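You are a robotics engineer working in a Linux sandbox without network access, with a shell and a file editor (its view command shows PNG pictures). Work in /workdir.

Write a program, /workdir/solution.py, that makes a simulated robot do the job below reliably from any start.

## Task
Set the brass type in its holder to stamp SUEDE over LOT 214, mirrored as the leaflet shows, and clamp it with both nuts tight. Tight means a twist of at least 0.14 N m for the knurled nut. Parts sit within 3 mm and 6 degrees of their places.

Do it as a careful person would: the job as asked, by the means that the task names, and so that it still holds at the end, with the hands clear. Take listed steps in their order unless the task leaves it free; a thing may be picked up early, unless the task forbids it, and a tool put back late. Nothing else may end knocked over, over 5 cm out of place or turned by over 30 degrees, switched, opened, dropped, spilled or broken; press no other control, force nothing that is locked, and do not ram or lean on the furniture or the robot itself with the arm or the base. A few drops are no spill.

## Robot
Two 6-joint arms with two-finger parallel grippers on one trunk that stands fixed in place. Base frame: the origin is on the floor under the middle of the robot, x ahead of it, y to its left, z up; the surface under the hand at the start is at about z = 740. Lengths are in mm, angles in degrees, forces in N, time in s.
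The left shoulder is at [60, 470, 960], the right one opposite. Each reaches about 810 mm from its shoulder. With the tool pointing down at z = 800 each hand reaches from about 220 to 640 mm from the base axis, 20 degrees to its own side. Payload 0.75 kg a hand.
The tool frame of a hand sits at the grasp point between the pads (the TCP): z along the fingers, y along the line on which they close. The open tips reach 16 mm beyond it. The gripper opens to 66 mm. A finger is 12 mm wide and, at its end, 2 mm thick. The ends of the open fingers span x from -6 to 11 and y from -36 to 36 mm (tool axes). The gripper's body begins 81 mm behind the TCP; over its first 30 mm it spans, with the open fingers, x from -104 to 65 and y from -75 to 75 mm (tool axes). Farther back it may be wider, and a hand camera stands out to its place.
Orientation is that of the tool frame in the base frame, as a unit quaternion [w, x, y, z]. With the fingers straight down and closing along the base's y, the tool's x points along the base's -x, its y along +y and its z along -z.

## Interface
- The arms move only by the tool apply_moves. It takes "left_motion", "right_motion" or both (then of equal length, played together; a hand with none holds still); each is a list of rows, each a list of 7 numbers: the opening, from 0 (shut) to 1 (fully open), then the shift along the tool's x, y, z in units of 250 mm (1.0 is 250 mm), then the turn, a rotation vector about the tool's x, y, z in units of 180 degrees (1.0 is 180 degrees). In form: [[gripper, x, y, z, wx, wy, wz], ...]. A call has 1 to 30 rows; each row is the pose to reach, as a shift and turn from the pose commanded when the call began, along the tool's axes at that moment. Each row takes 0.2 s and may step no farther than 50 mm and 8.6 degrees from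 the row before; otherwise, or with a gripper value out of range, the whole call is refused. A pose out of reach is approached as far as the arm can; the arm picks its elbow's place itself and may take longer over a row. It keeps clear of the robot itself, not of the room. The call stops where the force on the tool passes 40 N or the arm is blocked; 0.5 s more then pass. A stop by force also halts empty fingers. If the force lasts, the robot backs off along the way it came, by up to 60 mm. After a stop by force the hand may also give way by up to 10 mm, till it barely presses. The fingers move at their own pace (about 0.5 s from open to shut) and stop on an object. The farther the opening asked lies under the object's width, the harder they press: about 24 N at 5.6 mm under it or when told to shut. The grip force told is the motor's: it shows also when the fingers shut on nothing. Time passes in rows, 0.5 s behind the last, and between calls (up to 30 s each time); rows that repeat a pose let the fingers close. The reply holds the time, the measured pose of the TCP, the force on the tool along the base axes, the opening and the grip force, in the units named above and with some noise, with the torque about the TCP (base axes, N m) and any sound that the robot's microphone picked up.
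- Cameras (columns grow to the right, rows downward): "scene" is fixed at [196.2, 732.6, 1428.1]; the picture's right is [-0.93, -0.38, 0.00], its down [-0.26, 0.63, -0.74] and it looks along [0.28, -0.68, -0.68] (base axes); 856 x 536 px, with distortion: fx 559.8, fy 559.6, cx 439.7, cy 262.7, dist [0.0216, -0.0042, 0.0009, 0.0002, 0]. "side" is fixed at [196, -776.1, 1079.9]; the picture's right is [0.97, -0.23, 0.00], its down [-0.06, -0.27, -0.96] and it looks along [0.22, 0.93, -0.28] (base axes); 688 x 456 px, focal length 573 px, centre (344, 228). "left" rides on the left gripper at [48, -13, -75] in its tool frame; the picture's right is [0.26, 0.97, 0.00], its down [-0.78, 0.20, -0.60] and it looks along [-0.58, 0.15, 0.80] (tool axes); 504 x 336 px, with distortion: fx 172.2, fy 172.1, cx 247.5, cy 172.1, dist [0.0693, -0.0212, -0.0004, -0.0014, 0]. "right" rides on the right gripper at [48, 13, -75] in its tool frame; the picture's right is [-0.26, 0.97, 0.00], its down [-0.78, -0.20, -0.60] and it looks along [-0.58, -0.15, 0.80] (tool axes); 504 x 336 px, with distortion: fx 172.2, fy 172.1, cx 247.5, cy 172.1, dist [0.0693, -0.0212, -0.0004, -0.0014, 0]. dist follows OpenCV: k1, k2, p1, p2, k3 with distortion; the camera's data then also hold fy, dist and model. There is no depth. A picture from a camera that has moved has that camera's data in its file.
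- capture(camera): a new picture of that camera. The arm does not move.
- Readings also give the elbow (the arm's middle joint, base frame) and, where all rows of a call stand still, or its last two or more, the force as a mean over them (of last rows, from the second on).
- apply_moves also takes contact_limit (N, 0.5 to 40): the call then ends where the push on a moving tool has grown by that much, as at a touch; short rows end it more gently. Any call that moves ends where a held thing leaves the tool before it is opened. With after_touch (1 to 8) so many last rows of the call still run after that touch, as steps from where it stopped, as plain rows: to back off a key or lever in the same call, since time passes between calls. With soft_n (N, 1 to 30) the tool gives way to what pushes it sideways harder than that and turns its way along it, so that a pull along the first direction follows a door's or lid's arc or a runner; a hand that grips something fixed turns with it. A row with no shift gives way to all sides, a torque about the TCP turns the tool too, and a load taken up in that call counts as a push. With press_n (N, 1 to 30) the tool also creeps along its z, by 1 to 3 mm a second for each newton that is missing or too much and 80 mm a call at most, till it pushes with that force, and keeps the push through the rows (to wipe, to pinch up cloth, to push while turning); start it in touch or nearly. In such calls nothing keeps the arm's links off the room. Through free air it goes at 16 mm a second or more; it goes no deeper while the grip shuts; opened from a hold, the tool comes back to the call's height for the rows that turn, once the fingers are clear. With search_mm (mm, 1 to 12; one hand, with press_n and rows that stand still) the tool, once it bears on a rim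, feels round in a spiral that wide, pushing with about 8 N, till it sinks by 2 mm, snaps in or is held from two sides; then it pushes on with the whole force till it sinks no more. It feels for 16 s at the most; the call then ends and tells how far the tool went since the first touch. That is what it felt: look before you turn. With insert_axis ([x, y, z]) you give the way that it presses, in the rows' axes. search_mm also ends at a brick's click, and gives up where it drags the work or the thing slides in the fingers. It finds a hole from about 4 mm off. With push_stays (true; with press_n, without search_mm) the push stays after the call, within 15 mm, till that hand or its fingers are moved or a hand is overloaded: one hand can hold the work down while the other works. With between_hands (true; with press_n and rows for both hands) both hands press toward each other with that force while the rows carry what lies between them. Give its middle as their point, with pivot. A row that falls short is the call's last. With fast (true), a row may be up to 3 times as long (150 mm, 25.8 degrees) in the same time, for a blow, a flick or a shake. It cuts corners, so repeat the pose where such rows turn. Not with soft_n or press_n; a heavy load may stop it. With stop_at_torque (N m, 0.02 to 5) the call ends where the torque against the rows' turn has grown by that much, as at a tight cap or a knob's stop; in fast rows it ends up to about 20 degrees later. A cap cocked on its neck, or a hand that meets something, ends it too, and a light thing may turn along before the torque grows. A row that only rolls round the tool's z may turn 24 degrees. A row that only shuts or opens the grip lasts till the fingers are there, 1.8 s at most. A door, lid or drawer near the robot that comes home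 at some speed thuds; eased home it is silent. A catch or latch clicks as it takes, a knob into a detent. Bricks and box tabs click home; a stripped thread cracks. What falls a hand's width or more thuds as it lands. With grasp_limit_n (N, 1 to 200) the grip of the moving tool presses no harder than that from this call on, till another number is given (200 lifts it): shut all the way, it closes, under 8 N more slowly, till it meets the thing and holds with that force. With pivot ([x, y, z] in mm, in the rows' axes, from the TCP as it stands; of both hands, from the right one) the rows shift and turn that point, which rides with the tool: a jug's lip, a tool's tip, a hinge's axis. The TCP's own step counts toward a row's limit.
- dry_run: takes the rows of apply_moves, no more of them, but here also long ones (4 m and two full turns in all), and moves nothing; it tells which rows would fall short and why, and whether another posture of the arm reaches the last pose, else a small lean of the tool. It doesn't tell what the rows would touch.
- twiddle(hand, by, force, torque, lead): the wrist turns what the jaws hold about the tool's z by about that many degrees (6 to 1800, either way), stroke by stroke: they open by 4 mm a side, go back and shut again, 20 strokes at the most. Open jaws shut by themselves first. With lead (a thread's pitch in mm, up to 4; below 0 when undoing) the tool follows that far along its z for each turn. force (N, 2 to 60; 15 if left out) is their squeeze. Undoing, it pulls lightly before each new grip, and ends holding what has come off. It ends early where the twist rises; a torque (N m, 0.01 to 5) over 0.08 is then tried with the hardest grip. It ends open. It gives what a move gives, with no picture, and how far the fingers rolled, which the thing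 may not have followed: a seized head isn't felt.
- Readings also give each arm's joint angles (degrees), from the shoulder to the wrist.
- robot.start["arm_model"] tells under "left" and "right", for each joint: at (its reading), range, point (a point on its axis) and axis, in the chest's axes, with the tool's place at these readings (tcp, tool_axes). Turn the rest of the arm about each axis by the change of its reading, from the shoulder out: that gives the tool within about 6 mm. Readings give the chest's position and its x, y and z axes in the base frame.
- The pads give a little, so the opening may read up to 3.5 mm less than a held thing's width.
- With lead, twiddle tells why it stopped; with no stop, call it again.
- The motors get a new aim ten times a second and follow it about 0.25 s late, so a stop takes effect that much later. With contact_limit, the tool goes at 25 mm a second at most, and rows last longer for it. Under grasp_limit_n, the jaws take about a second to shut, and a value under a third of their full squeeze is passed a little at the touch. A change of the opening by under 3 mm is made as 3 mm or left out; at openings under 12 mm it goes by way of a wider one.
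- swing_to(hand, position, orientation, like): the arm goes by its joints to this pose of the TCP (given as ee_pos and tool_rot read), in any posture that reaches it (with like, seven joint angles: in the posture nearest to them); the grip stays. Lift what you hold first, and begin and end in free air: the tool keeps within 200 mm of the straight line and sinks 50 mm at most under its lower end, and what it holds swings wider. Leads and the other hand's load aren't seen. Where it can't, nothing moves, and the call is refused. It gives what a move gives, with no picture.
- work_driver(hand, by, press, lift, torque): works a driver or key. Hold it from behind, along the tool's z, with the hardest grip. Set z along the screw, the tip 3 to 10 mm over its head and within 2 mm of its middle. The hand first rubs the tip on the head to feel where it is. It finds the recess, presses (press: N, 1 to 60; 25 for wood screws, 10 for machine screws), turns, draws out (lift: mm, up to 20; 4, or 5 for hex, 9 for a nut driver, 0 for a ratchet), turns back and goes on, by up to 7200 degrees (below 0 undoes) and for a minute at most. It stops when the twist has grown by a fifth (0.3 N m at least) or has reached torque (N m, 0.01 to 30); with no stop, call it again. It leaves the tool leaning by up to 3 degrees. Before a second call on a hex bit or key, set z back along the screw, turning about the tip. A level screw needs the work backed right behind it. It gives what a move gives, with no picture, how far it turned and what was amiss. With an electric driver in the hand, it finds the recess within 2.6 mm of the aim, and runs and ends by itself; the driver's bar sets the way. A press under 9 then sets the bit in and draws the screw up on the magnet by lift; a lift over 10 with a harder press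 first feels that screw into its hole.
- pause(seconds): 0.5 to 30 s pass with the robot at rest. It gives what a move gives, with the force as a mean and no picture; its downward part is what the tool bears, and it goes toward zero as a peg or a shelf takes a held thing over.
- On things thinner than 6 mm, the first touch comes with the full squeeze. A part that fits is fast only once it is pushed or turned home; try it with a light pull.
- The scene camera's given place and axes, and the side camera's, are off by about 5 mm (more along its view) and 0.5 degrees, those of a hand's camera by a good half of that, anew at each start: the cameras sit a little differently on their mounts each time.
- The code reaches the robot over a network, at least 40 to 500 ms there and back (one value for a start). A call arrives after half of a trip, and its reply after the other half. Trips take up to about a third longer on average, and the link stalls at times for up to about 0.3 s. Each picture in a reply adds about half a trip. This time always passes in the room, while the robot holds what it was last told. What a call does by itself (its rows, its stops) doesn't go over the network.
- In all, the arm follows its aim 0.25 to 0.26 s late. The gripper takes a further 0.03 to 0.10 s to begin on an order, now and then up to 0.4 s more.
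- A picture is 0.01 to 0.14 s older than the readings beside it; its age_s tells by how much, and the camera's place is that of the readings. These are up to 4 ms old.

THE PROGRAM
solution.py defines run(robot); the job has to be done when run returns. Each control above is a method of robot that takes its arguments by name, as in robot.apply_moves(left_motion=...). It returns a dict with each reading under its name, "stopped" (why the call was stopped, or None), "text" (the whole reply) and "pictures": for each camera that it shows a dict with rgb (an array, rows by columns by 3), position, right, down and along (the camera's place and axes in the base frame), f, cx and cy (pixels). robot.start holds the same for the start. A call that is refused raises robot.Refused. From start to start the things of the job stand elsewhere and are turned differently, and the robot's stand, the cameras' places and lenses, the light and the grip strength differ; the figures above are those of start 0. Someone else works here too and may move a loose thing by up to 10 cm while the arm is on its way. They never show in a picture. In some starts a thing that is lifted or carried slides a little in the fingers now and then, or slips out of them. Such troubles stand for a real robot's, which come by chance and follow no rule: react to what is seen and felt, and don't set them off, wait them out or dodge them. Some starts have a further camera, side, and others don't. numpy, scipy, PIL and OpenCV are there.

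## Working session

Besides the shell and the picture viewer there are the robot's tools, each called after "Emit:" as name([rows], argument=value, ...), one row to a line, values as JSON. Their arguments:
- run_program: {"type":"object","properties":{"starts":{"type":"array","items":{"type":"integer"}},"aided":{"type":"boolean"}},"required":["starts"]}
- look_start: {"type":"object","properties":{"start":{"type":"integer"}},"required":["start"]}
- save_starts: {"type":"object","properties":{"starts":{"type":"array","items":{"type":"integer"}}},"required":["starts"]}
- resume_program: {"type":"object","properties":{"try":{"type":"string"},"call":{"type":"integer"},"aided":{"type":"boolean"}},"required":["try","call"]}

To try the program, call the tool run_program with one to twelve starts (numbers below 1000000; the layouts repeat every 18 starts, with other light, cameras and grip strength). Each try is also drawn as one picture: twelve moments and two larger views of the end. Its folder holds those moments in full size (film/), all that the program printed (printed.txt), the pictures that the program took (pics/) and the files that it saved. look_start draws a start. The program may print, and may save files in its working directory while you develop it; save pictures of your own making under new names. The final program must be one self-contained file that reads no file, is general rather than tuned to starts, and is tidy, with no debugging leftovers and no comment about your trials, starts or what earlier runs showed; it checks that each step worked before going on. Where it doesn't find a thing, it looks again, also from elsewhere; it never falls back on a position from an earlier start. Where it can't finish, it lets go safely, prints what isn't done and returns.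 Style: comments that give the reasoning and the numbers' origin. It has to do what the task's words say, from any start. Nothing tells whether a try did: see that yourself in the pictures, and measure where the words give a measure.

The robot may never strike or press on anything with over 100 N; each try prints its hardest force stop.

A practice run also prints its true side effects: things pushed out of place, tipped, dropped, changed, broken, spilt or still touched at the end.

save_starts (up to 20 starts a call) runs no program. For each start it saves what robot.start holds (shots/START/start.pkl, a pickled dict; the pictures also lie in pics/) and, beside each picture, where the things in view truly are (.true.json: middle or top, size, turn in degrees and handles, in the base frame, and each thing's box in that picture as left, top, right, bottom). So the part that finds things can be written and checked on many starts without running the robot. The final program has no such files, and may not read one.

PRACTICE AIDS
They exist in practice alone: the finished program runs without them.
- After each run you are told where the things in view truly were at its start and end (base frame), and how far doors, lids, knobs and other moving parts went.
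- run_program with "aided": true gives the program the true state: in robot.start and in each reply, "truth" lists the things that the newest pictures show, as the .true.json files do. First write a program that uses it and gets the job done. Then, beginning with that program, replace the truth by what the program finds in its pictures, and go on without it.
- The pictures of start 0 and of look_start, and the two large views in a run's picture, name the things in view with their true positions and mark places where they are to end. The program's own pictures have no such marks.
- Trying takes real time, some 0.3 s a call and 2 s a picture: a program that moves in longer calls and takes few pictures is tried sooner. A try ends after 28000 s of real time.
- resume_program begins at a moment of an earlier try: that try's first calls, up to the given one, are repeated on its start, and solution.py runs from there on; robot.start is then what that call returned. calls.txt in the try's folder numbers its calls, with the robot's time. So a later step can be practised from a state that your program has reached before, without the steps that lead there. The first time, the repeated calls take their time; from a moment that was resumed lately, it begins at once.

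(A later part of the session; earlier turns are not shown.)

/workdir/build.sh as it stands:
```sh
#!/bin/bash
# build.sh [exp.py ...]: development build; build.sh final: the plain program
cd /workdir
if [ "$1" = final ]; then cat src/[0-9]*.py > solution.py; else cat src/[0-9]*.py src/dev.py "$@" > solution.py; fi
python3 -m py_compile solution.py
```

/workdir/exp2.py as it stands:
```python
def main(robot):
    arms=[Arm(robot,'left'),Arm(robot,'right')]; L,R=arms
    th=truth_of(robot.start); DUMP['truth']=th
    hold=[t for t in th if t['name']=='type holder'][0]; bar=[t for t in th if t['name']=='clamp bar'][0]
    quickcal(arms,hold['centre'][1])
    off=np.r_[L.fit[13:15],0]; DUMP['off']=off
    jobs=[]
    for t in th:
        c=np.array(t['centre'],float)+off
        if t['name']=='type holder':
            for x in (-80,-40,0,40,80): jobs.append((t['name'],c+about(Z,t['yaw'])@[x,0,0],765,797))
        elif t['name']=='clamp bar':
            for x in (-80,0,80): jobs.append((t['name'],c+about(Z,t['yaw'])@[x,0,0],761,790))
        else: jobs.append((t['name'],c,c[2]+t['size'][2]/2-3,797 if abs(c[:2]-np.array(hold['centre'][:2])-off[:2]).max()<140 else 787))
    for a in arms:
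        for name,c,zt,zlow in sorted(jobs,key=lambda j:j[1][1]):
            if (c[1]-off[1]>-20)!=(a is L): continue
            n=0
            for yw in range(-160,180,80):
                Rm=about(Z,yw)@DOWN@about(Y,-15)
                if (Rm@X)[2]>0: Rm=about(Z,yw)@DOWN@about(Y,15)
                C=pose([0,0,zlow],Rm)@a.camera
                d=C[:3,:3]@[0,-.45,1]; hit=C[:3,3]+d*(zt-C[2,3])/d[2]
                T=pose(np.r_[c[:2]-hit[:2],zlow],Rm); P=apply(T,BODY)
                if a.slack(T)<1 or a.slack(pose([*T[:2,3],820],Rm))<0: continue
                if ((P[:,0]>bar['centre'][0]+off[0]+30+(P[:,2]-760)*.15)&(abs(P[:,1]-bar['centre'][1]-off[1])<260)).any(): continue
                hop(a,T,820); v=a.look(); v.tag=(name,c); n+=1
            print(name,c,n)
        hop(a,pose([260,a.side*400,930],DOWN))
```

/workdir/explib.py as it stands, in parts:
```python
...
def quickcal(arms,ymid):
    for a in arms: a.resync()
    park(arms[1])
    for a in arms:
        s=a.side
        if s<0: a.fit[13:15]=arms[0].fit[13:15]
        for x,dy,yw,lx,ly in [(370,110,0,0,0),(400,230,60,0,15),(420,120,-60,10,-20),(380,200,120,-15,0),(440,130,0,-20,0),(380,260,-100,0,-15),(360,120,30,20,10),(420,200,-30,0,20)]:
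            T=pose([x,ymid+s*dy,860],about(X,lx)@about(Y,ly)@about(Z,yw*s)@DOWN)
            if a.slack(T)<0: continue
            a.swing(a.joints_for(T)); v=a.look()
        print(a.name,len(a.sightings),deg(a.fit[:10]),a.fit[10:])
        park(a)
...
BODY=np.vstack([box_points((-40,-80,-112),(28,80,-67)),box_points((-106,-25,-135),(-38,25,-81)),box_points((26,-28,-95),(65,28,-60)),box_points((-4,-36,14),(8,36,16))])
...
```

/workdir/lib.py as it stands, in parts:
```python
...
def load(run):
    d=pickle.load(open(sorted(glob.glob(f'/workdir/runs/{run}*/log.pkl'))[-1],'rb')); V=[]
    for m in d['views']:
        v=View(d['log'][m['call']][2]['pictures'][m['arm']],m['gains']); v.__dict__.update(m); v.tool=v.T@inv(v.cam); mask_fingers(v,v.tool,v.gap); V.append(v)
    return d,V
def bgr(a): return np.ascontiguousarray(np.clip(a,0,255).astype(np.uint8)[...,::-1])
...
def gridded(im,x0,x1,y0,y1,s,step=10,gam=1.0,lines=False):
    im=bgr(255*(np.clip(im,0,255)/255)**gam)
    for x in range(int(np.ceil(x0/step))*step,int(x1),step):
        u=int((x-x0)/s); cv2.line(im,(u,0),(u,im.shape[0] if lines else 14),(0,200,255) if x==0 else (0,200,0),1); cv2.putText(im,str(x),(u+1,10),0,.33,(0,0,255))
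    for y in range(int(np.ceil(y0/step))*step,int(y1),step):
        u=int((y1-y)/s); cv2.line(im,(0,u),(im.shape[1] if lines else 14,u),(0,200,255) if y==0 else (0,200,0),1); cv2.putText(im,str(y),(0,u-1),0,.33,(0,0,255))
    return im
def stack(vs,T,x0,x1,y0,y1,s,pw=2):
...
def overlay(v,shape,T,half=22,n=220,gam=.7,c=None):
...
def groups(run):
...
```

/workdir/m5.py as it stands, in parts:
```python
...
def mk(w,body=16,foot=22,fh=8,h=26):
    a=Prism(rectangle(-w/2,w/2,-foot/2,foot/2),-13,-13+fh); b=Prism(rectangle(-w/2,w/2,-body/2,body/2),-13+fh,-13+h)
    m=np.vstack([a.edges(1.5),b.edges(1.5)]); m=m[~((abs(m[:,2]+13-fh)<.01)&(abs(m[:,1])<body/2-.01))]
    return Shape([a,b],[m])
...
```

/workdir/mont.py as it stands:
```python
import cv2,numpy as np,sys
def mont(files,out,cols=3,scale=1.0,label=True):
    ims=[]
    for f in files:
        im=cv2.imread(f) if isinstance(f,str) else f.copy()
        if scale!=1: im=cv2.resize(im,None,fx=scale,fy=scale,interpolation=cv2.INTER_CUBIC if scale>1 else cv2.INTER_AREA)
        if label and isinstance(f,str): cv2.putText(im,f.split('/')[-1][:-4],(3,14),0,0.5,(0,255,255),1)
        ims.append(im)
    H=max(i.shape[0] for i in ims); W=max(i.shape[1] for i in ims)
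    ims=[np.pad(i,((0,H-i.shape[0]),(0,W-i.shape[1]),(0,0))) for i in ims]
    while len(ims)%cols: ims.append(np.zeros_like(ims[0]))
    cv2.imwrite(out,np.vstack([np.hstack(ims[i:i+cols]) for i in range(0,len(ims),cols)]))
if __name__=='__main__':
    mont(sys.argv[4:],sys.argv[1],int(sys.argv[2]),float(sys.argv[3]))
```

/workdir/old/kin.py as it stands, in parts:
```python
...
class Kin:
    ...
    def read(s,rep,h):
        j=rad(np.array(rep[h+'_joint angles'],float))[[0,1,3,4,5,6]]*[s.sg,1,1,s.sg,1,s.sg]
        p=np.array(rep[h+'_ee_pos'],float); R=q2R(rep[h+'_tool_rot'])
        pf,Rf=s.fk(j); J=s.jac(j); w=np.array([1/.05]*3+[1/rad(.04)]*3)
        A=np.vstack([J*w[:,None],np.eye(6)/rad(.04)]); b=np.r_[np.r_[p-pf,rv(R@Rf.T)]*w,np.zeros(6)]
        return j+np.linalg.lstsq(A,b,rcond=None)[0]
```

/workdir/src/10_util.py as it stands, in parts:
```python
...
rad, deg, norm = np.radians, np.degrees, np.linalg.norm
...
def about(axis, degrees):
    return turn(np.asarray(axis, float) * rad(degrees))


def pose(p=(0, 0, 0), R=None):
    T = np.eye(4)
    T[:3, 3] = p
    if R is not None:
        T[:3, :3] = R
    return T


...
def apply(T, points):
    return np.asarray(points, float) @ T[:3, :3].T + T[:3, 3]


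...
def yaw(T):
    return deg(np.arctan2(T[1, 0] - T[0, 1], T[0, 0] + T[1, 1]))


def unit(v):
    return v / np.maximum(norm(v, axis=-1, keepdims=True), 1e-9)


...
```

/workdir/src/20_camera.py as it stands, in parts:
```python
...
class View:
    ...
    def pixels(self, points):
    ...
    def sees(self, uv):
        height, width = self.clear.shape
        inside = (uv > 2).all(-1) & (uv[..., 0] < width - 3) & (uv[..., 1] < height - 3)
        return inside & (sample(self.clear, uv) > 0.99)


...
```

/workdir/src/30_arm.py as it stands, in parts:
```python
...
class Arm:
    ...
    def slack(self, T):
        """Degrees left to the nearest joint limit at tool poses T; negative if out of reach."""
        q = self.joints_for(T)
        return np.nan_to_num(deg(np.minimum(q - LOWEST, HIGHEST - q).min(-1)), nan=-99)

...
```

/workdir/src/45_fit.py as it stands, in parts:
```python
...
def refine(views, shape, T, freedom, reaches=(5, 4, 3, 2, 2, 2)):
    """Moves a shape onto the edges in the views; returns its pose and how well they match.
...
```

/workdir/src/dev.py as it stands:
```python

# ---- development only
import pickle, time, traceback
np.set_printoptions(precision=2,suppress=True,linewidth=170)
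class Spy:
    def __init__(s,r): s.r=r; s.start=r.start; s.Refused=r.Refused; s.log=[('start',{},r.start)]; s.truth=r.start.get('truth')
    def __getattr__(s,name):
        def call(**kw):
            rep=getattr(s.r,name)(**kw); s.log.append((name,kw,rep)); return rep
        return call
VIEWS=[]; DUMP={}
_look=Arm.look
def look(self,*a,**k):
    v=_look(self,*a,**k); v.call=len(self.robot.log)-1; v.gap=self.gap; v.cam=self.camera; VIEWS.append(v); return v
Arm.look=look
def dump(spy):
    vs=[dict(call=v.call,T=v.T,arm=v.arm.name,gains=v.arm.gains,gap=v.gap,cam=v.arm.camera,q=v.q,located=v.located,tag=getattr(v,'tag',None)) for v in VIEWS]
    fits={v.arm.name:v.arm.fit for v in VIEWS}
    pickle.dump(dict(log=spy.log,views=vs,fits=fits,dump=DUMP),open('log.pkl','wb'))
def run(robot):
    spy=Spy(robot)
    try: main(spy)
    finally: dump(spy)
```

```bash
cd /workdir && python3 - <<'E'
s=open('exp2.py').read()
s=s.replace("        if t['name']=='type holder':\n            for x in (-80,-40,0,40,80): jobs.append((t['name'],c+about(Z,t['yaw'])@[x,0,0],765,797))\n","        if t['name']=='type holder': continue\n        elif t['name']=='brass type' and t['size'][0]<21 and not t['tilt']: continue\n        elif t['name']=='knurled nut' and not t['tilt']: continue\n")
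s=s.replace("d=C[:3,:3]@[0,-.45,1]; hit","d=C[:3,:3]@[0,-.45,1]; hit")
s=s.replace("""                T=pose(np.r_[c[:2]-hit[:2],zlow],Rm); P=apply(T,BODY)
                if a.slack(T)<1 or a.slack(pose([*T[:2,3],820],Rm))<0: continue
                if ((P[:,0]>bar['centre'][0]+off[0]+30+(P[:,2]-760)*.15)&(abs(P[:,1]-bar['centre'][1]-off[1])<260)).any(): continue
""","""                for back in (0,20,40,60,80):
                    T=pose(np.r_[c[:2]-hit[:2]+back*unit(a.shoulder[:2]*[1,.3]-c[:2]),zlow],Rm); P=apply(T,BODY)
                    if a.slack(T)<1 or a.slack(pose([*T[:2,3],820],Rm))<0: continue
                    if ((P[:,0]>bar['centre'][0]+off[0]+25+(P[:,2]-760)*.15)&(abs(P[:,1]-bar['centre'][1]-off[1])<260)).any(): continue
                    break
                else: continue
""")
s=s.replace("print(name,c,n)","pass")
s=s.replace("    for a in arms:\n        for name","""    for x in (380,440):
        for y in (-260,-180,260,340): jobs.append(('board',np.array([x,y+hold['centre'][1],763.]),776,797))
    for a in arms:
        for name""")
s=s.replace("for yw in range(-160,180,80):","for yw in (range(-160,180,80) if name!='board' else (-60,60)):")
open('exp3.py','w').write(s)
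E
./build.sh explib.py exp3.py
```

```text
(no output)
```

Emit:
run_program(starts=[14,16,6,2], aided=true)

```text
start 14: the program ran to its end; ended at 471 s after 225 calls; force stops 0; side effects: none; picture: runs/011_start14/film.png
truly, at the start (base frame, mm): type holder middle [409.0, -38.0, 759.0], turned -91.0 degrees; brass type middle [292.0, -188.0, 753.0], turned -152.0 degrees; brass type middle [297.0, 238.0, 753.0], turned -111.0 degrees; brass type middle [489.0, 30.0, 753.0], turned -175.0 degrees; brass type middle [523.0, 167.0, 753.0], turned -25.0 degrees; brass type middle [489.0, 100.0, 753.0], turned 53.0 degrees; brass type middle [293.0, -254.0, 753.0], turned 36.0 degrees; brass type middle [308.0, 294.0, 753.0], turned -110.0 degrees; brass type middle [513.0, -249.0, 753.0], turned -175.0 degrees; spacer block middle [282.0, 53.0, 750.0], turned -127.0 degrees; brass type middle [429.0, 199.0, 763.0], turned 97.0 degrees; brass type middle [632.0, -244.0, 753.0], turned -154.0 degrees; brass type middle [306.0, -55.0, 753.0], turned -47.0 degrees; clamp bar middle [535.0, -30.0, 758.0], turned -90.0 degrees; knurled nut middle [510.0, 227.0, 744.0], turned 137.0 degrees; knurled nut middle [296.0, -360.0, 744.0], turned 129.0 degrees
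truly, at the end (base frame, mm): type holder middle [409.0, -38.0, 759.0], turned -91.0 degrees; brass type middle [292.0, -188.0, 753.0], turned -152.0 degrees; brass type middle [297.0, 238.0, 753.0], turned -111.0 degrees; brass type middle [489.0, 30.0, 753.0], turned -175.0 degrees; brass type middle [523.0, 167.0, 753.0], turned -25.0 degrees; brass type middle [489.0, 100.0, 753.0], turned 53.0 degrees; brass type middle [293.0, -254.0, 753.0], turned 36.0 degrees; brass type middle [308.0, 294.0, 753.0], turned -110.0 degrees; brass type middle [513.0, -249.0, 753.0], turned -175.0 degrees; spacer block middle [282.0, 53.0, 750.0], turned -127.0 degrees; brass type middle [429.0, 199.0, 763.0], turned 97.0 degrees; brass type middle [632.0, -244.0, 753.0], turned -154.0 degrees; brass type middle [306.0, -55.0, 753.0], turned -47.0 degrees; clamp bar middle [535.0, -30.0, 758.0], turned -90.0 degrees; knurled nut middle [510.0, 227.0, 744.0], turned 137.0 degrees; knurled nut middle [296.0, -360.0, 744.0], turned 129.0 degrees
left 8 [-0.59 -0.01  0.35  2.32 -0.68 -1.74 -0.18 -0.1  -0.4  -0.01] [  4.18  -1.72   0.98 -19.37 -21.93   0.1 ]
right 8 [ 0.34  0.27 -0.4  -1.21 -0.69  1.82 -0.11  0.25  0.18  0.01] [  3.06   2.46  -3.98 -23.38 -18.54   0.51]

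start 16: the program ran to its end; ended at 532 s after 223 calls; force stops 0; side effects: none; picture: runs/011_start16/film.png
truly, at the start (base frame, mm): type holder middle [445.0, -16.0, 759.0], turned -88.0 degrees; brass type middle [378.0, -261.0, 763.0], turned -97.0 degrees; brass type middle [514.0, 140.0, 753.0], turned -126.0 degrees; brass type middle [586.0, -286.0, 753.0], turned -131.0 degrees; brass type middle [443.0, 216.0, 763.0], turned -143.0 degrees; brass type middle [278.0, 81.0, 753.0], turned -165.0 degrees; brass type middle [442.0, -157.0, 763.0], turned -52.0 degrees; brass type middle [341.0, 74.0, 753.0], turned 114.0 degrees; brass type middle [539.0, -297.0, 753.0], turned -39.0 degrees; spacer block middle [524.0, 182.0, 750.0], turned 96.0 degrees; brass type middle [472.0, 268.0, 763.0], turned -171.0 degrees; brass type middle [365.0, -91.0, 753.0], turned 38.0 degrees; brass type middle [498.0, -253.0, 748.0], turned 73.0 degrees; clamp bar middle [536.0, -51.0, 758.0], turned -94.0 degrees; knurled nut middle [308.0, 171.0, 744.0], turned -116.0 degrees; knurled nut middle [521.0, -207.0, 744.0], turned -130.0 degrees
truly, at the end (base frame, mm): type holder middle [445.0, -16.0, 759.0], turned -88.0 degrees; brass type middle [378.0, -261.0, 763.0], turned -97.0 degrees; brass type middle [514.0, 140.0, 753.0], turned -126.0 degrees; brass type middle [586.0, -286.0, 753.0], turned -131.0 degrees; brass type middle [443.0, 216.0, 763.0], turned -143.0 degrees; brass type middle [278.0, 81.0, 753.0], turned -165.0 degrees; brass type middle [442.0, -157.0, 763.0], turned -52.0 degrees; brass type middle [341.0, 74.0, 753.0], turned 114.0 degrees; brass type middle [539.0, -297.0, 753.0], turned -39.0 degrees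; spacer block middle [524.0, 182.0, 750.0], turned 96.0 degrees; brass type middle [472.0, 267.0, 763.0], turned -173.0 degrees; brass type middle [365.0, -91.0, 753.0], turned 38.0 degrees; brass type middle [498.0, -253.0, 748.0], turned 73.0 degrees; clamp bar middle [536.0, -51.0, 758.0], turned -94.0 degrees; knurled nut middle [308.0, 171.0, 744.0], turned -116.0 degrees; knurled nut middle [521.0, -207.0, 744.0], turned -130.0 degrees
left 8 [ 0.82 -0.34  0.25 -3.1   2.41 -0.55 -0.12  0.24 -0.11 -0.01] [ -0.61   0.27   2.78  -7.7  -16.27  -0.41]
right 8 [-0.94  0.21 -0.3   2.8  -3.53  1.87 -0.14  0.18 -0.09 -0.  ] [ -3.07   2.27  -0.87 -31.6  -23.96   0.99]

start 6: the program ran to its end; ended at 526 s after 219 calls; force stops 0; side effects: none; picture: runs/011_start6/film.png
truly, at the start (base frame, mm): type holder middle [456.0, 72.0, 759.0], turned -93.0 degrees; brass type middle [387.0, -168.0, 750.0], turned 172.0 degrees; brass type middle [576.0, 215.0, 753.0], turned -82.0 degrees; brass type middle [337.0, 18.0, 753.0], turned 2.0 degrees; brass type middle [355.0, 282.0, 753.0], turned -43.0 degrees; brass type middle [351.0, 124.0, 753.0], turned 61.0 degrees; brass type middle [538.0, 70.0, 753.0], turned -154.0 degrees; brass type middle [348.0, 221.0, 753.0], turned 113.0 degrees; brass type middle [618.0, -189.0, 753.0], turned 23.0 degrees; spacer block middle [629.0, 410.0, 750.0], turned -42.0 degrees; brass type middle [624.0, 268.0, 753.0], turned 122.0 degrees; brass type middle [568.0, -176.0, 753.0], turned -49.0 degrees; brass type middle [346.0, -253.0, 753.0], turned -66.0 degrees; clamp bar middle [604.0, 57.0, 758.0], turned -94.0 degrees; knurled nut middle [452.0, 211.0, 750.0], turned -166.0 degrees; knurled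 nut middle [598.0, -121.0, 744.0], turned 124.0 degrees
truly, at the end (base frame, mm): type holder middle [456.0, 72.0, 759.0], turned -93.0 degrees; brass type middle [387.0, -168.0, 750.0], turned 172.0 degrees; brass type middle [576.0, 215.0, 753.0], turned -82.0 degrees; brass type middle [337.0, 18.0, 753.0], turned 2.0 degrees; brass type middle [355.0, 282.0, 753.0], turned -43.0 degrees; brass type middle [351.0, 124.0, 753.0], turned 61.0 degrees; brass type middle [538.0, 70.0, 753.0], turned -154.0 degrees; brass type middle [348.0, 221.0, 753.0], turned 113.0 degrees; brass type middle [618.0, -189.0, 753.0], turned 23.0 degrees; spacer block middle [629.0, 410.0, 750.0], turned -42.0 degrees; brass type middle [624.0, 268.0, 753.0], turned 122.0 degrees; brass type middle [568.0, -176.0, 753.0], turned -49.0 degrees; brass type middle [346.0, -253.0, 753.0], turned -66.0 degrees; clamp bar middle [604.0, 57.0, 758.0], turned -94.0 degrees; knurled nut middle [452.0, 211.0, 750.0], turned -166.0 degrees; knurled nut middle [598.0, -121.0, 744.0], turned 124.0 degrees
left 8 [ 0.25 -0.24 -0.24 -1.74  1.49 -4.15 -0.11  0.   -0.06 -0.04] [  0.68  -0.88   1.45 -13.74 -17.78  -1.78]
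right 6 [-0.79 -0.05 -0.44  3.3  -0.58 -2.29 -0.19 -0.11 -0.13 -0.02] [ -1.2   -0.9   -0.28 -22.24 -24.38   0.23]

start 2: the program ran to its end; ended at 484 s after 207 calls; force stops 0; side effects: none; picture: runs/011_start2/film.png
truly, at the start (base frame, mm): type holder middle [416.0, 55.0, 759.0], turned -87.0 degrees; brass type middle [317.0, 94.0, 753.0], turned 88.0 degrees; brass type middle [326.0, 284.0, 753.0], turned -43.0 degrees; brass type middle [573.0, -206.0, 750.0], turned -70.0 degrees; brass type middle [551.0, 295.0, 753.0], turned -49.0 degrees; brass type middle [332.0, -24.0, 753.0], turned -29.0 degrees; brass type middle [323.0, -154.0, 753.0], turned -93.0 degrees; brass type middle [549.0, 416.0, 753.0], turned -75.0 degrees; brass type middle [374.0, -101.0, 753.0], turned -100.0 degrees; spacer block middle [632.0, 249.0, 750.0], turned -25.0 degrees; brass type middle [308.0, 378.0, 753.0], turned -71.0 degrees; brass type middle [352.0, -293.0, 753.0], turned -128.0 degrees; brass type middle [545.0, -105.0, 763.0], turned 113.0 degrees; clamp bar middle [534.0, 104.0, 758.0], turned -83.0 degrees; knurled nut middle [293.0, 147.0, 744.0], turned -79.0 degrees; knurled nut middle [313.0, 36.0, 744.0], turned 11.0 degrees
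truly, at the end (base frame, mm): type holder middle [416.0, 55.0, 759.0], turned -87.0 degrees; brass type middle [317.0, 94.0, 753.0], turned 88.0 degrees; brass type middle [326.0, 284.0, 753.0], turned -43.0 degrees; brass type middle [573.0, -206.0, 750.0], turned -70.0 degrees; brass type middle [551.0, 295.0, 753.0], turned -49.0 degrees; brass type middle [332.0, -24.0, 753.0], turned -29.0 degrees; brass type middle [323.0, -154.0, 753.0], turned -93.0 degrees; brass type middle [549.0, 416.0, 753.0], turned -75.0 degrees; brass type middle [374.0, -101.0, 753.0], turned -100.0 degrees; spacer block middle [632.0, 249.0, 750.0], turned -25.0 degrees; brass type middle [308.0, 378.0, 753.0], turned -71.0 degrees; brass type middle [352.0, -293.0, 753.0], turned -128.0 degrees; brass type middle [545.0, -105.0, 763.0], turned 113.0 degrees; clamp bar middle [534.0, 104.0, 758.0], turned -83.0 degrees; knurled nut middle [293.0, 147.0, 744.0], turned -79.0 degrees; knurled nut middle [313.0, 36.0, 744.0], turned 11.0 degrees
left 8 [-0.47  0.07  0.14  1.89  0.45  0.02 -0.14  0.09 -0.09 -0.  ] [  0.2    0.4    3.35 -16.08 -21.69   0.51]
right 6 [-0.43  0.12 -0.55  2.56  3.57 -2.48 -0.18 -0.27 -0.35 -0.03] [ -3.48   0.43   0.72  -5.63 -23.49   0.82]
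```

```bash
cd /workdir
cat > m7.py <<'E'
from lib import *
exec(open('m5.py').read().split('items=[]')[0].split('\n',1)[1])
res=[]
for run in ('010_start0','010_start3','011_start14','011_start16','011_start6','011_start2'):
    G,V=groups(run)
    cands=[(t['size'][0],c,t['yaw'],vs) for t,c,vs in G if t['name']=='brass type' and len(vs)>=3 and not t['tilt']]
    for w,c,yw,vs in cands:
        best=max((refine(vs,mk(w-.5,15.6,21.6,7.7,25.6),pose(c+[dx,dy,0],about(Z,yw)),np.array([5,5,0,0,0,3]),(6,6,5,4,3,2,2,2)) for dx in (-8,-4,0,4,8) for dy in (-4,0,4)),key=lambda r:r[1])
        T,sc=best
        sh=[]
        for z in (12,12.5,13,13.5,14):
            im=stack(vs,T@pose([0,0,z]),-7,7,-7,7,.2)[...,0]; sh.append(im.std())
        print(run,w,len(vs),'%.2f'%sc,np.argmax(sh),end=' | ')
        if sc>.35: res.append((w,stack(vs,T@pose([0,0,13]),-12,12,-10,10,.1)))
    del G,V
res.sort(key=lambda r:r[0]); pickle.dump(res,open('glyphs.pkl','wb'))
mont([bgr(im) for w,im in res],'v/a.png',8,.75)
E
python3 m7.py
```

```text
010_start0 20.0 5 0.45 1 | 010_start0 19.0 3 0.54 1 | 010_start0 15.0 5 0.49 1 | 010_start0 18.0 4 0.51 1 | 010_start0 15.0 5 0.49 1 | 010_start0 17.0 5 0.45 1 | 010_start3 20.0 4 0.42 1 | 010_start3 22.0 4 0.56 1 | 010_start3 19.0 5 0.46 1 | 010_start3 15.0 5 0.45 1 | 010_start3 18.0 5 0.56 2 | 010_start3 16.0 5 0.53 1 | 010_start3 15.0 5 0.49 1 | 010_start3 12.0 5 0.55 1 | 010_start3 17.0 5 0.55 1 | 011_start14 22.0 5 0.50 1 | 011_start14 22.0 5 0.55 2 | 011_start16 22.0 5 0.45 1 | 011_start16 22.0 5 0.27 1 | 011_start6 22.0 4 0.46 1 | 011_start6 22.0 5 0.45 1 | 011_start2 22.0 5 0.43 1 | 011_start2 22.0 3 0.46 1 | 
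```

View /workdir/v/a.png

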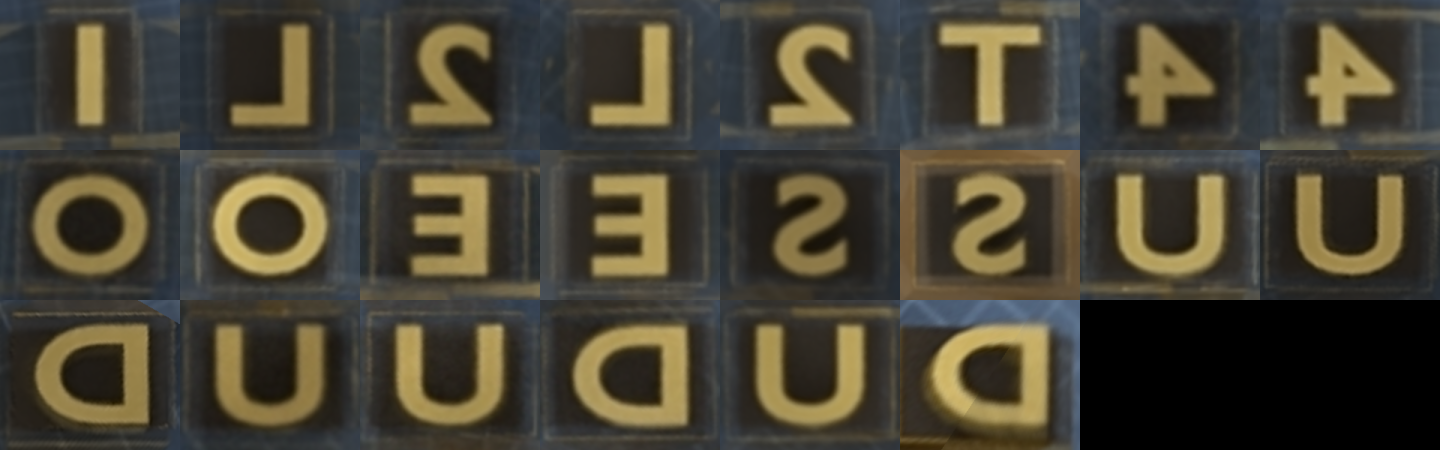

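```bash
cd /workdir && cat > m8.py <<'E'
from lib import *
out=[];bars=[]
for run in ('011_start14','011_start6','011_start2','011_start16'):
    G,V=groups(run)
    t,c,vs=[g for g in G if g[0]['name']=='clamp bar'][0]
    im=stack(vs,pose([c[0],c[1],761],about(Z,t['yaw'])),-110,110,-25,25,.16,4); bars.append(gridded(im,-110,110,-25,25,.16))
    h=[g for g in G if g[0]['name']=='type holder'][0][1]
    im=stack([v for v in V if v.located is not None],pose([0,0,775.6]),250,650,h[1]-400,h[1]+400,1.1,6); out.append(gridded(im,250,650,h[1]-400,h[1]+400,1.1,50))
    del G,V
mont(bars[:3],'v/a.png',1,1); mont(out,'v/b.png',4,1)
E
python3 m8.py
```

```text
(no output)
```

View /workdir/v/a.png

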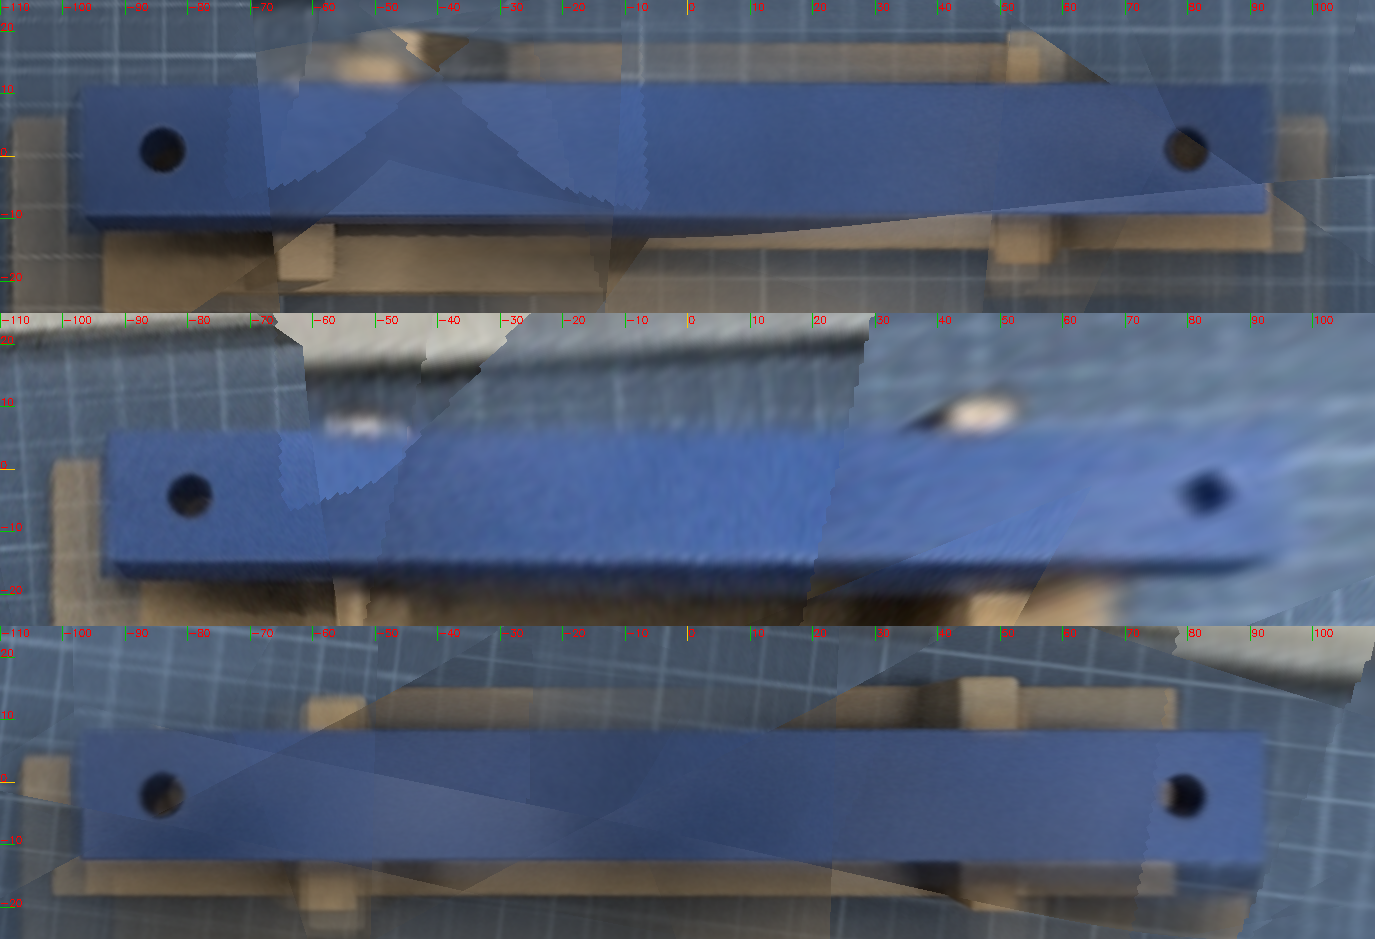

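View /workdir/v/b.png

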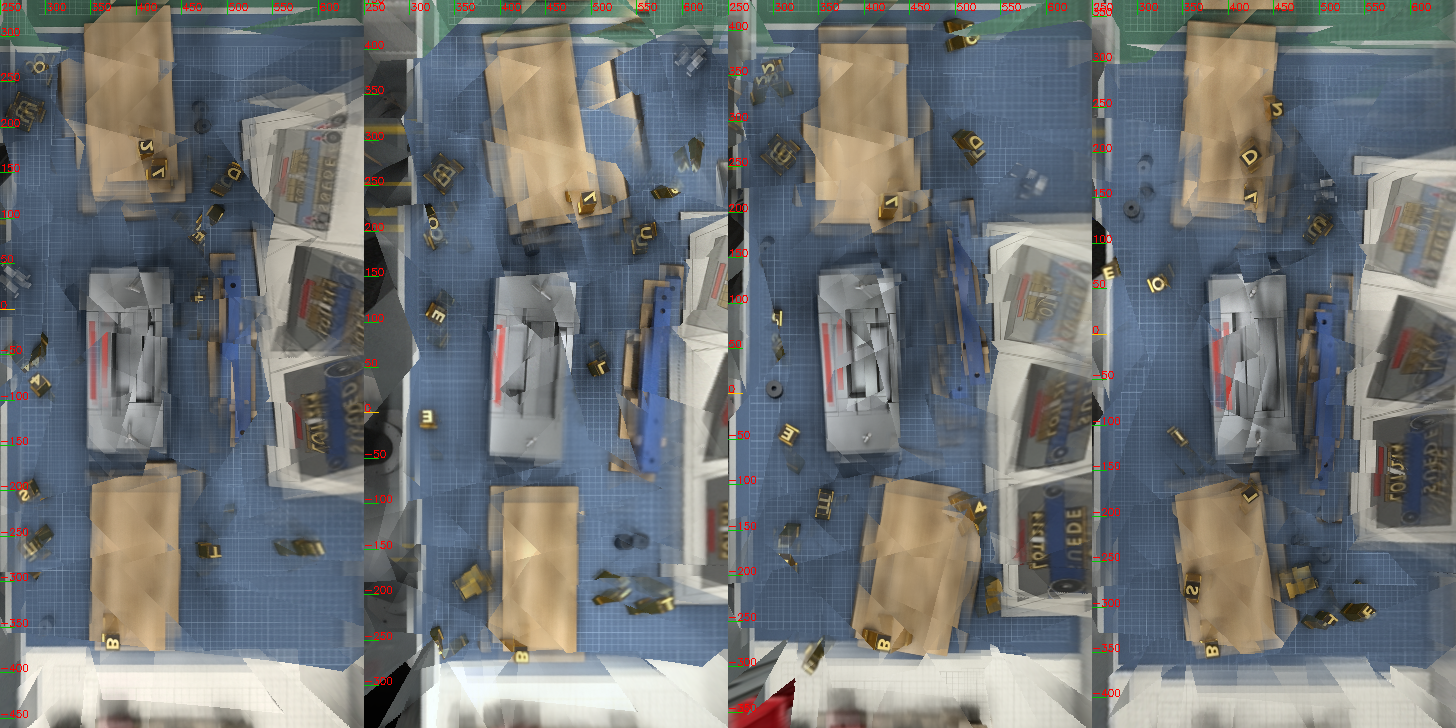

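```bash
cd /workdir && cat > m9.py <<'E'
from lib import *
exec(open('m5.py').read().split('items=[]')[0].split('\n',1)[1])
G,V=groups('011_start14'); h=[g for g in G if g[0]['name']=='type holder'][0][1]
res=pickle.load(open('glyphs.pkl','rb')); ex=[]
for (u,vv) in ((158,172),(113,643)):
    c=np.array([250+u*1.1,h[1]+400-vv*1.1,763])
    vs=sorted([v for v in V if v.located is not None and v.sees(v.pixels(c+13*Z)[None])[0]],key=lambda v:norm(v.eye-c))[:5]
    r=[(refine(vs,mk(w-.5,15.6,21.6,7.7,25.6),pose(c,about(Z,yw)),np.array([5,5,0,0,0,10]),(6,6,5,4,3,2,2,2)),w) for w in (15,16,17,18,19,20,21,22) for yw in range(0,180,15)]
    (T,sc),w=max(r,key=lambda r:r[0][1]); print(w,sc,yaw(T),[round(norm(v.eye-c)) for v in vs])
    ex.append(stack(vs,T@pose([0,0,12.6]),-12,12,-10,10,.1))
pickle.dump(ex,open('glyphs2.pkl','wb'))
G,V=groups('011_start2'); t,c,vs=[g for g in G if g[0]['name']=='clamp bar'][0]
P=c+about(Z,t['yaw'])@[53,0,-3]; vs=sorted([v for v in V if v.sees(v.pixels(P)[None])[0]],key=lambda v:norm(v.eye-P))
mont([bgr(i) for i in ex]+[overlay(v,None,pose(P),35,240) for v in vs[:8]],'v/a.png',5,1)
E
python3 m9.py
```

```text
15 0.5258479809709883 91.22959953441057 [86, 87, 101, 103, 130]
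19 0.5939371653807741 90.09393149319779 [146, 154, 172, 212, 223]
```

View /workdir/v/a.png

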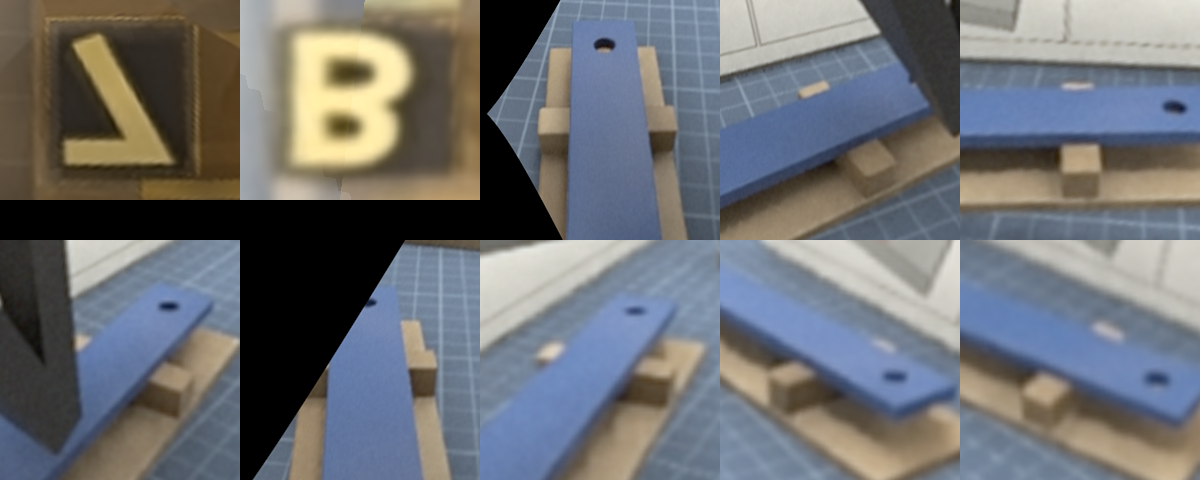

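```bash
cd /workdir && cat > m10.py <<'E'
from lib import *
res=pickle.load(open('glyphs.pkl','rb')); ex=pickle.load(open('glyphs2.pkl','rb'))
names='1L2L2T44OOEESSUUDUUDU?'
G={}
for n,(w,im) in zip(names,res):
    if n!='?': G.setdefault(n,[]).append(im)
G['7']=[ex[0][::-1,::-1]]; G['B']=[ex[1][::-1,::-1]]
out=[];txt=''
for n in 'SUEDLOT214B7':
    al=[];cs=[]
    for im in G[n]:
        g=cv2.GaussianBlur(np.ascontiguousarray((im[...,0]+im[...,1])/2),(0,0),1)
        inner=g[25:175,40:200]; hi,lo=np.percentile(inner,92),np.percentile(g[35:165,65:175],8)
        g=(g-lo)/(hi-lo); m=(g>.5).astype(np.uint8); m[:25]=0; m[175:]=0; m[:,:38]=0; m[:,205:]=0
        k,lab,st,_=cv2.connectedComponentsWithStats(m); i=1+np.argmax(st[1:,4]); x,y,w,h,_=st[i]
        c=np.array([x+w/2-120,y+h/2-100]); cs.append(c*[.1,-.1])
        g=g*cv2.dilate((lab==i).astype(np.uint8),np.ones((13,13)))
        al.append(cv2.warpAffine(g,np.float32([[1,0,-c[0]],[0,1,-c[1]]]),(240,200)))
    g=np.mean(al,0); g=cv2.GaussianBlur(g,(0,0),1.5); g=g+.6*(g-cv2.GaussianBlur(g,(0,0),5))
    if n in 'O1': g=(g+g[::-1]+g[:,::-1]+g[::-1,::-1])/4
    if n in 'UT': g=(g+g[:,::-1])/2
    g=cv2.resize(g,None,fx=3,fy=3)
    cont,_=cv2.findContours((g>.5).astype(np.uint8),cv2.RETR_LIST,cv2.CHAIN_APPROX_NONE)
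    polys=[]
    for c in sorted(cont,key=cv2.contourArea,reverse=True):
        if cv2.contourArea(c)<500: continue
        p=cv2.approxPolyDP(c,5.5,True)[:,0]; p=np.c_[(p[:,0]+.5)/3-120,100-(p[:,1]+.5)/3]; polys.append(np.round(p).astype(int))
    print(n,np.round(np.mean(cs,0),2),[' '.join(f'{x},{y}' for x,y in p) for p in polys])
    im=bgr(np.dstack([g*200]*3))[::2,::2].copy()
    for p in polys: cv2.polylines(im,[np.int32(np.c_[p[:,0]+120,100-p[:,1]]*1.5)],True,(0,0,255))
    out.append(im[30:270,50:310])
mont(out,'v/a.png',6,.9)
E
python3 m10.py
```

```text
S [-0.05  0.12] ['-13,67 -34,60 -40,56 -42,50 -42,28 -35,26 -19,36 -4,40 12,37 16,30 8,21 -21,6 -39,-8 -47,-25 -48,-37 -40,-52 -25,-62 0,-68 18,-67 46,-54 46,-24 40,-24 21,-38 7,-42 -9,-40 -14,-36 -15,-31 -7,-20 24,-4 40,9 47,23 48,35 41,49 28,59 11,66']
U [0.01 0.  ] ['-70,64 -70,-17 -68,-32 -54,-50 -41,-58 -27,-64 3,-67 23,-64 40,-59 59,-45 68,-32 71,-14 71,61 68,66 42,67 38,64 36,-22 27,-34 6,-40 -19,-38 -29,-32 -35,-24 -38,64 -42,67 -66,67']
E [ 0.05 -0.02] ['47,65 -43,66 -49,64 -50,46 -47,40 11,40 15,36 16,24 15,16 11,13 -40,13 -46,10 -48,-6 -44,-12 11,-13 15,-16 16,-37 12,-41 -48,-43 -51,-55 -48,-66 43,-67 48,-64 50,58']
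D [0.18 0.  ] ['74,65 67,68 3,66 -22,62 -48,50 -64,36 -75,11 -76,-5 -73,-18 -62,-38 -43,-54 -17,-64 26,-67 73,-66 76,-62', '-33,24 -23,32 -6,38 40,39 42,-38 31,-41 -1,-39 -28,-29 -38,-18 -42,-4 -41,10']
L [0.05 0.02] ['48,66 23,67 17,62 16,-38 10,-41 -48,-41 -52,-47 -52,-61 -48,-66 43,-68 51,-64 52,58']
O [0.05 0.02] ['-3,66 -32,61 -46,54 -59,43 -73,20 -76,-2 -70,-28 -63,-39 -50,-51 -26,-63 3,-66 32,-61 46,-54 59,-43 73,-20 76,2 70,28 63,39 50,51 26,63', '-25,34 -12,39 6,40 22,35 34,27 43,14 45,4 44,-11 36,-26 22,-35 4,-40 -18,-37 -34,-27 -44,-11 -45,6 -38,23']
T [0.05 0.  ] ['-64,66 -67,58 -68,46 -65,42 -23,41 -17,38 -16,-62 -12,-68 14,-67 17,-61 16,37 23,41 65,42 68,46 66,64 60,67']
2 [0.08 0.  ] ['46,56 24,66 1,67 -15,63 -34,50 -43,30 -41,11 -31,-10 -7,-38 -10,-40 -52,-42 -54,-52 -52,-65 -36,-68 50,-67 54,-64 53,-56 8,-10 -5,7 -8,18 -5,32 8,38 24,36 43,22 50,22 51,47']
1 [0.1 0. ] ['-11,67 -18,60 -18,-60 -12,-66 11,-67 18,-60 18,60 12,66']
4 [0.05 0.  ] ['-36,67 -40,64 -42,58 -42,3 -56,-4 -58,-20 -54,-26 -42,-30 -40,-65 -34,-68 -15,-67 -7,-61 -5,-28 50,-27 56,-24 58,-17 53,-6 -21,64', '-6,11 -2,10 4,6 3,-1 -6,1']
B [ 1.  -0.2] ['56,67 -5,67 -22,64 -40,51 -46,40 -47,27 -38,6 -54,-7 -60,-24 -57,-41 -48,-52 -38,-58 -19,-64 41,-69 42,-72 55,-72 48,-70 56,-64 60,-56 58,36 60,58', '23,-18 22,-33 15,-39 -15,-36 -20,-34 -24,-27 -20,-16 -8,-12 14,-12 20,-14', '-11,32 -3,39 15,40 23,33 24,23 16,16 0,18 -10,24']
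7 [ 0.15 -0.1 ] ['-53,64 -54,60 14,-62 21,-66 44,-58 46,-54 -6,38 -3,41 52,41 54,44 54,63 50,66']
```

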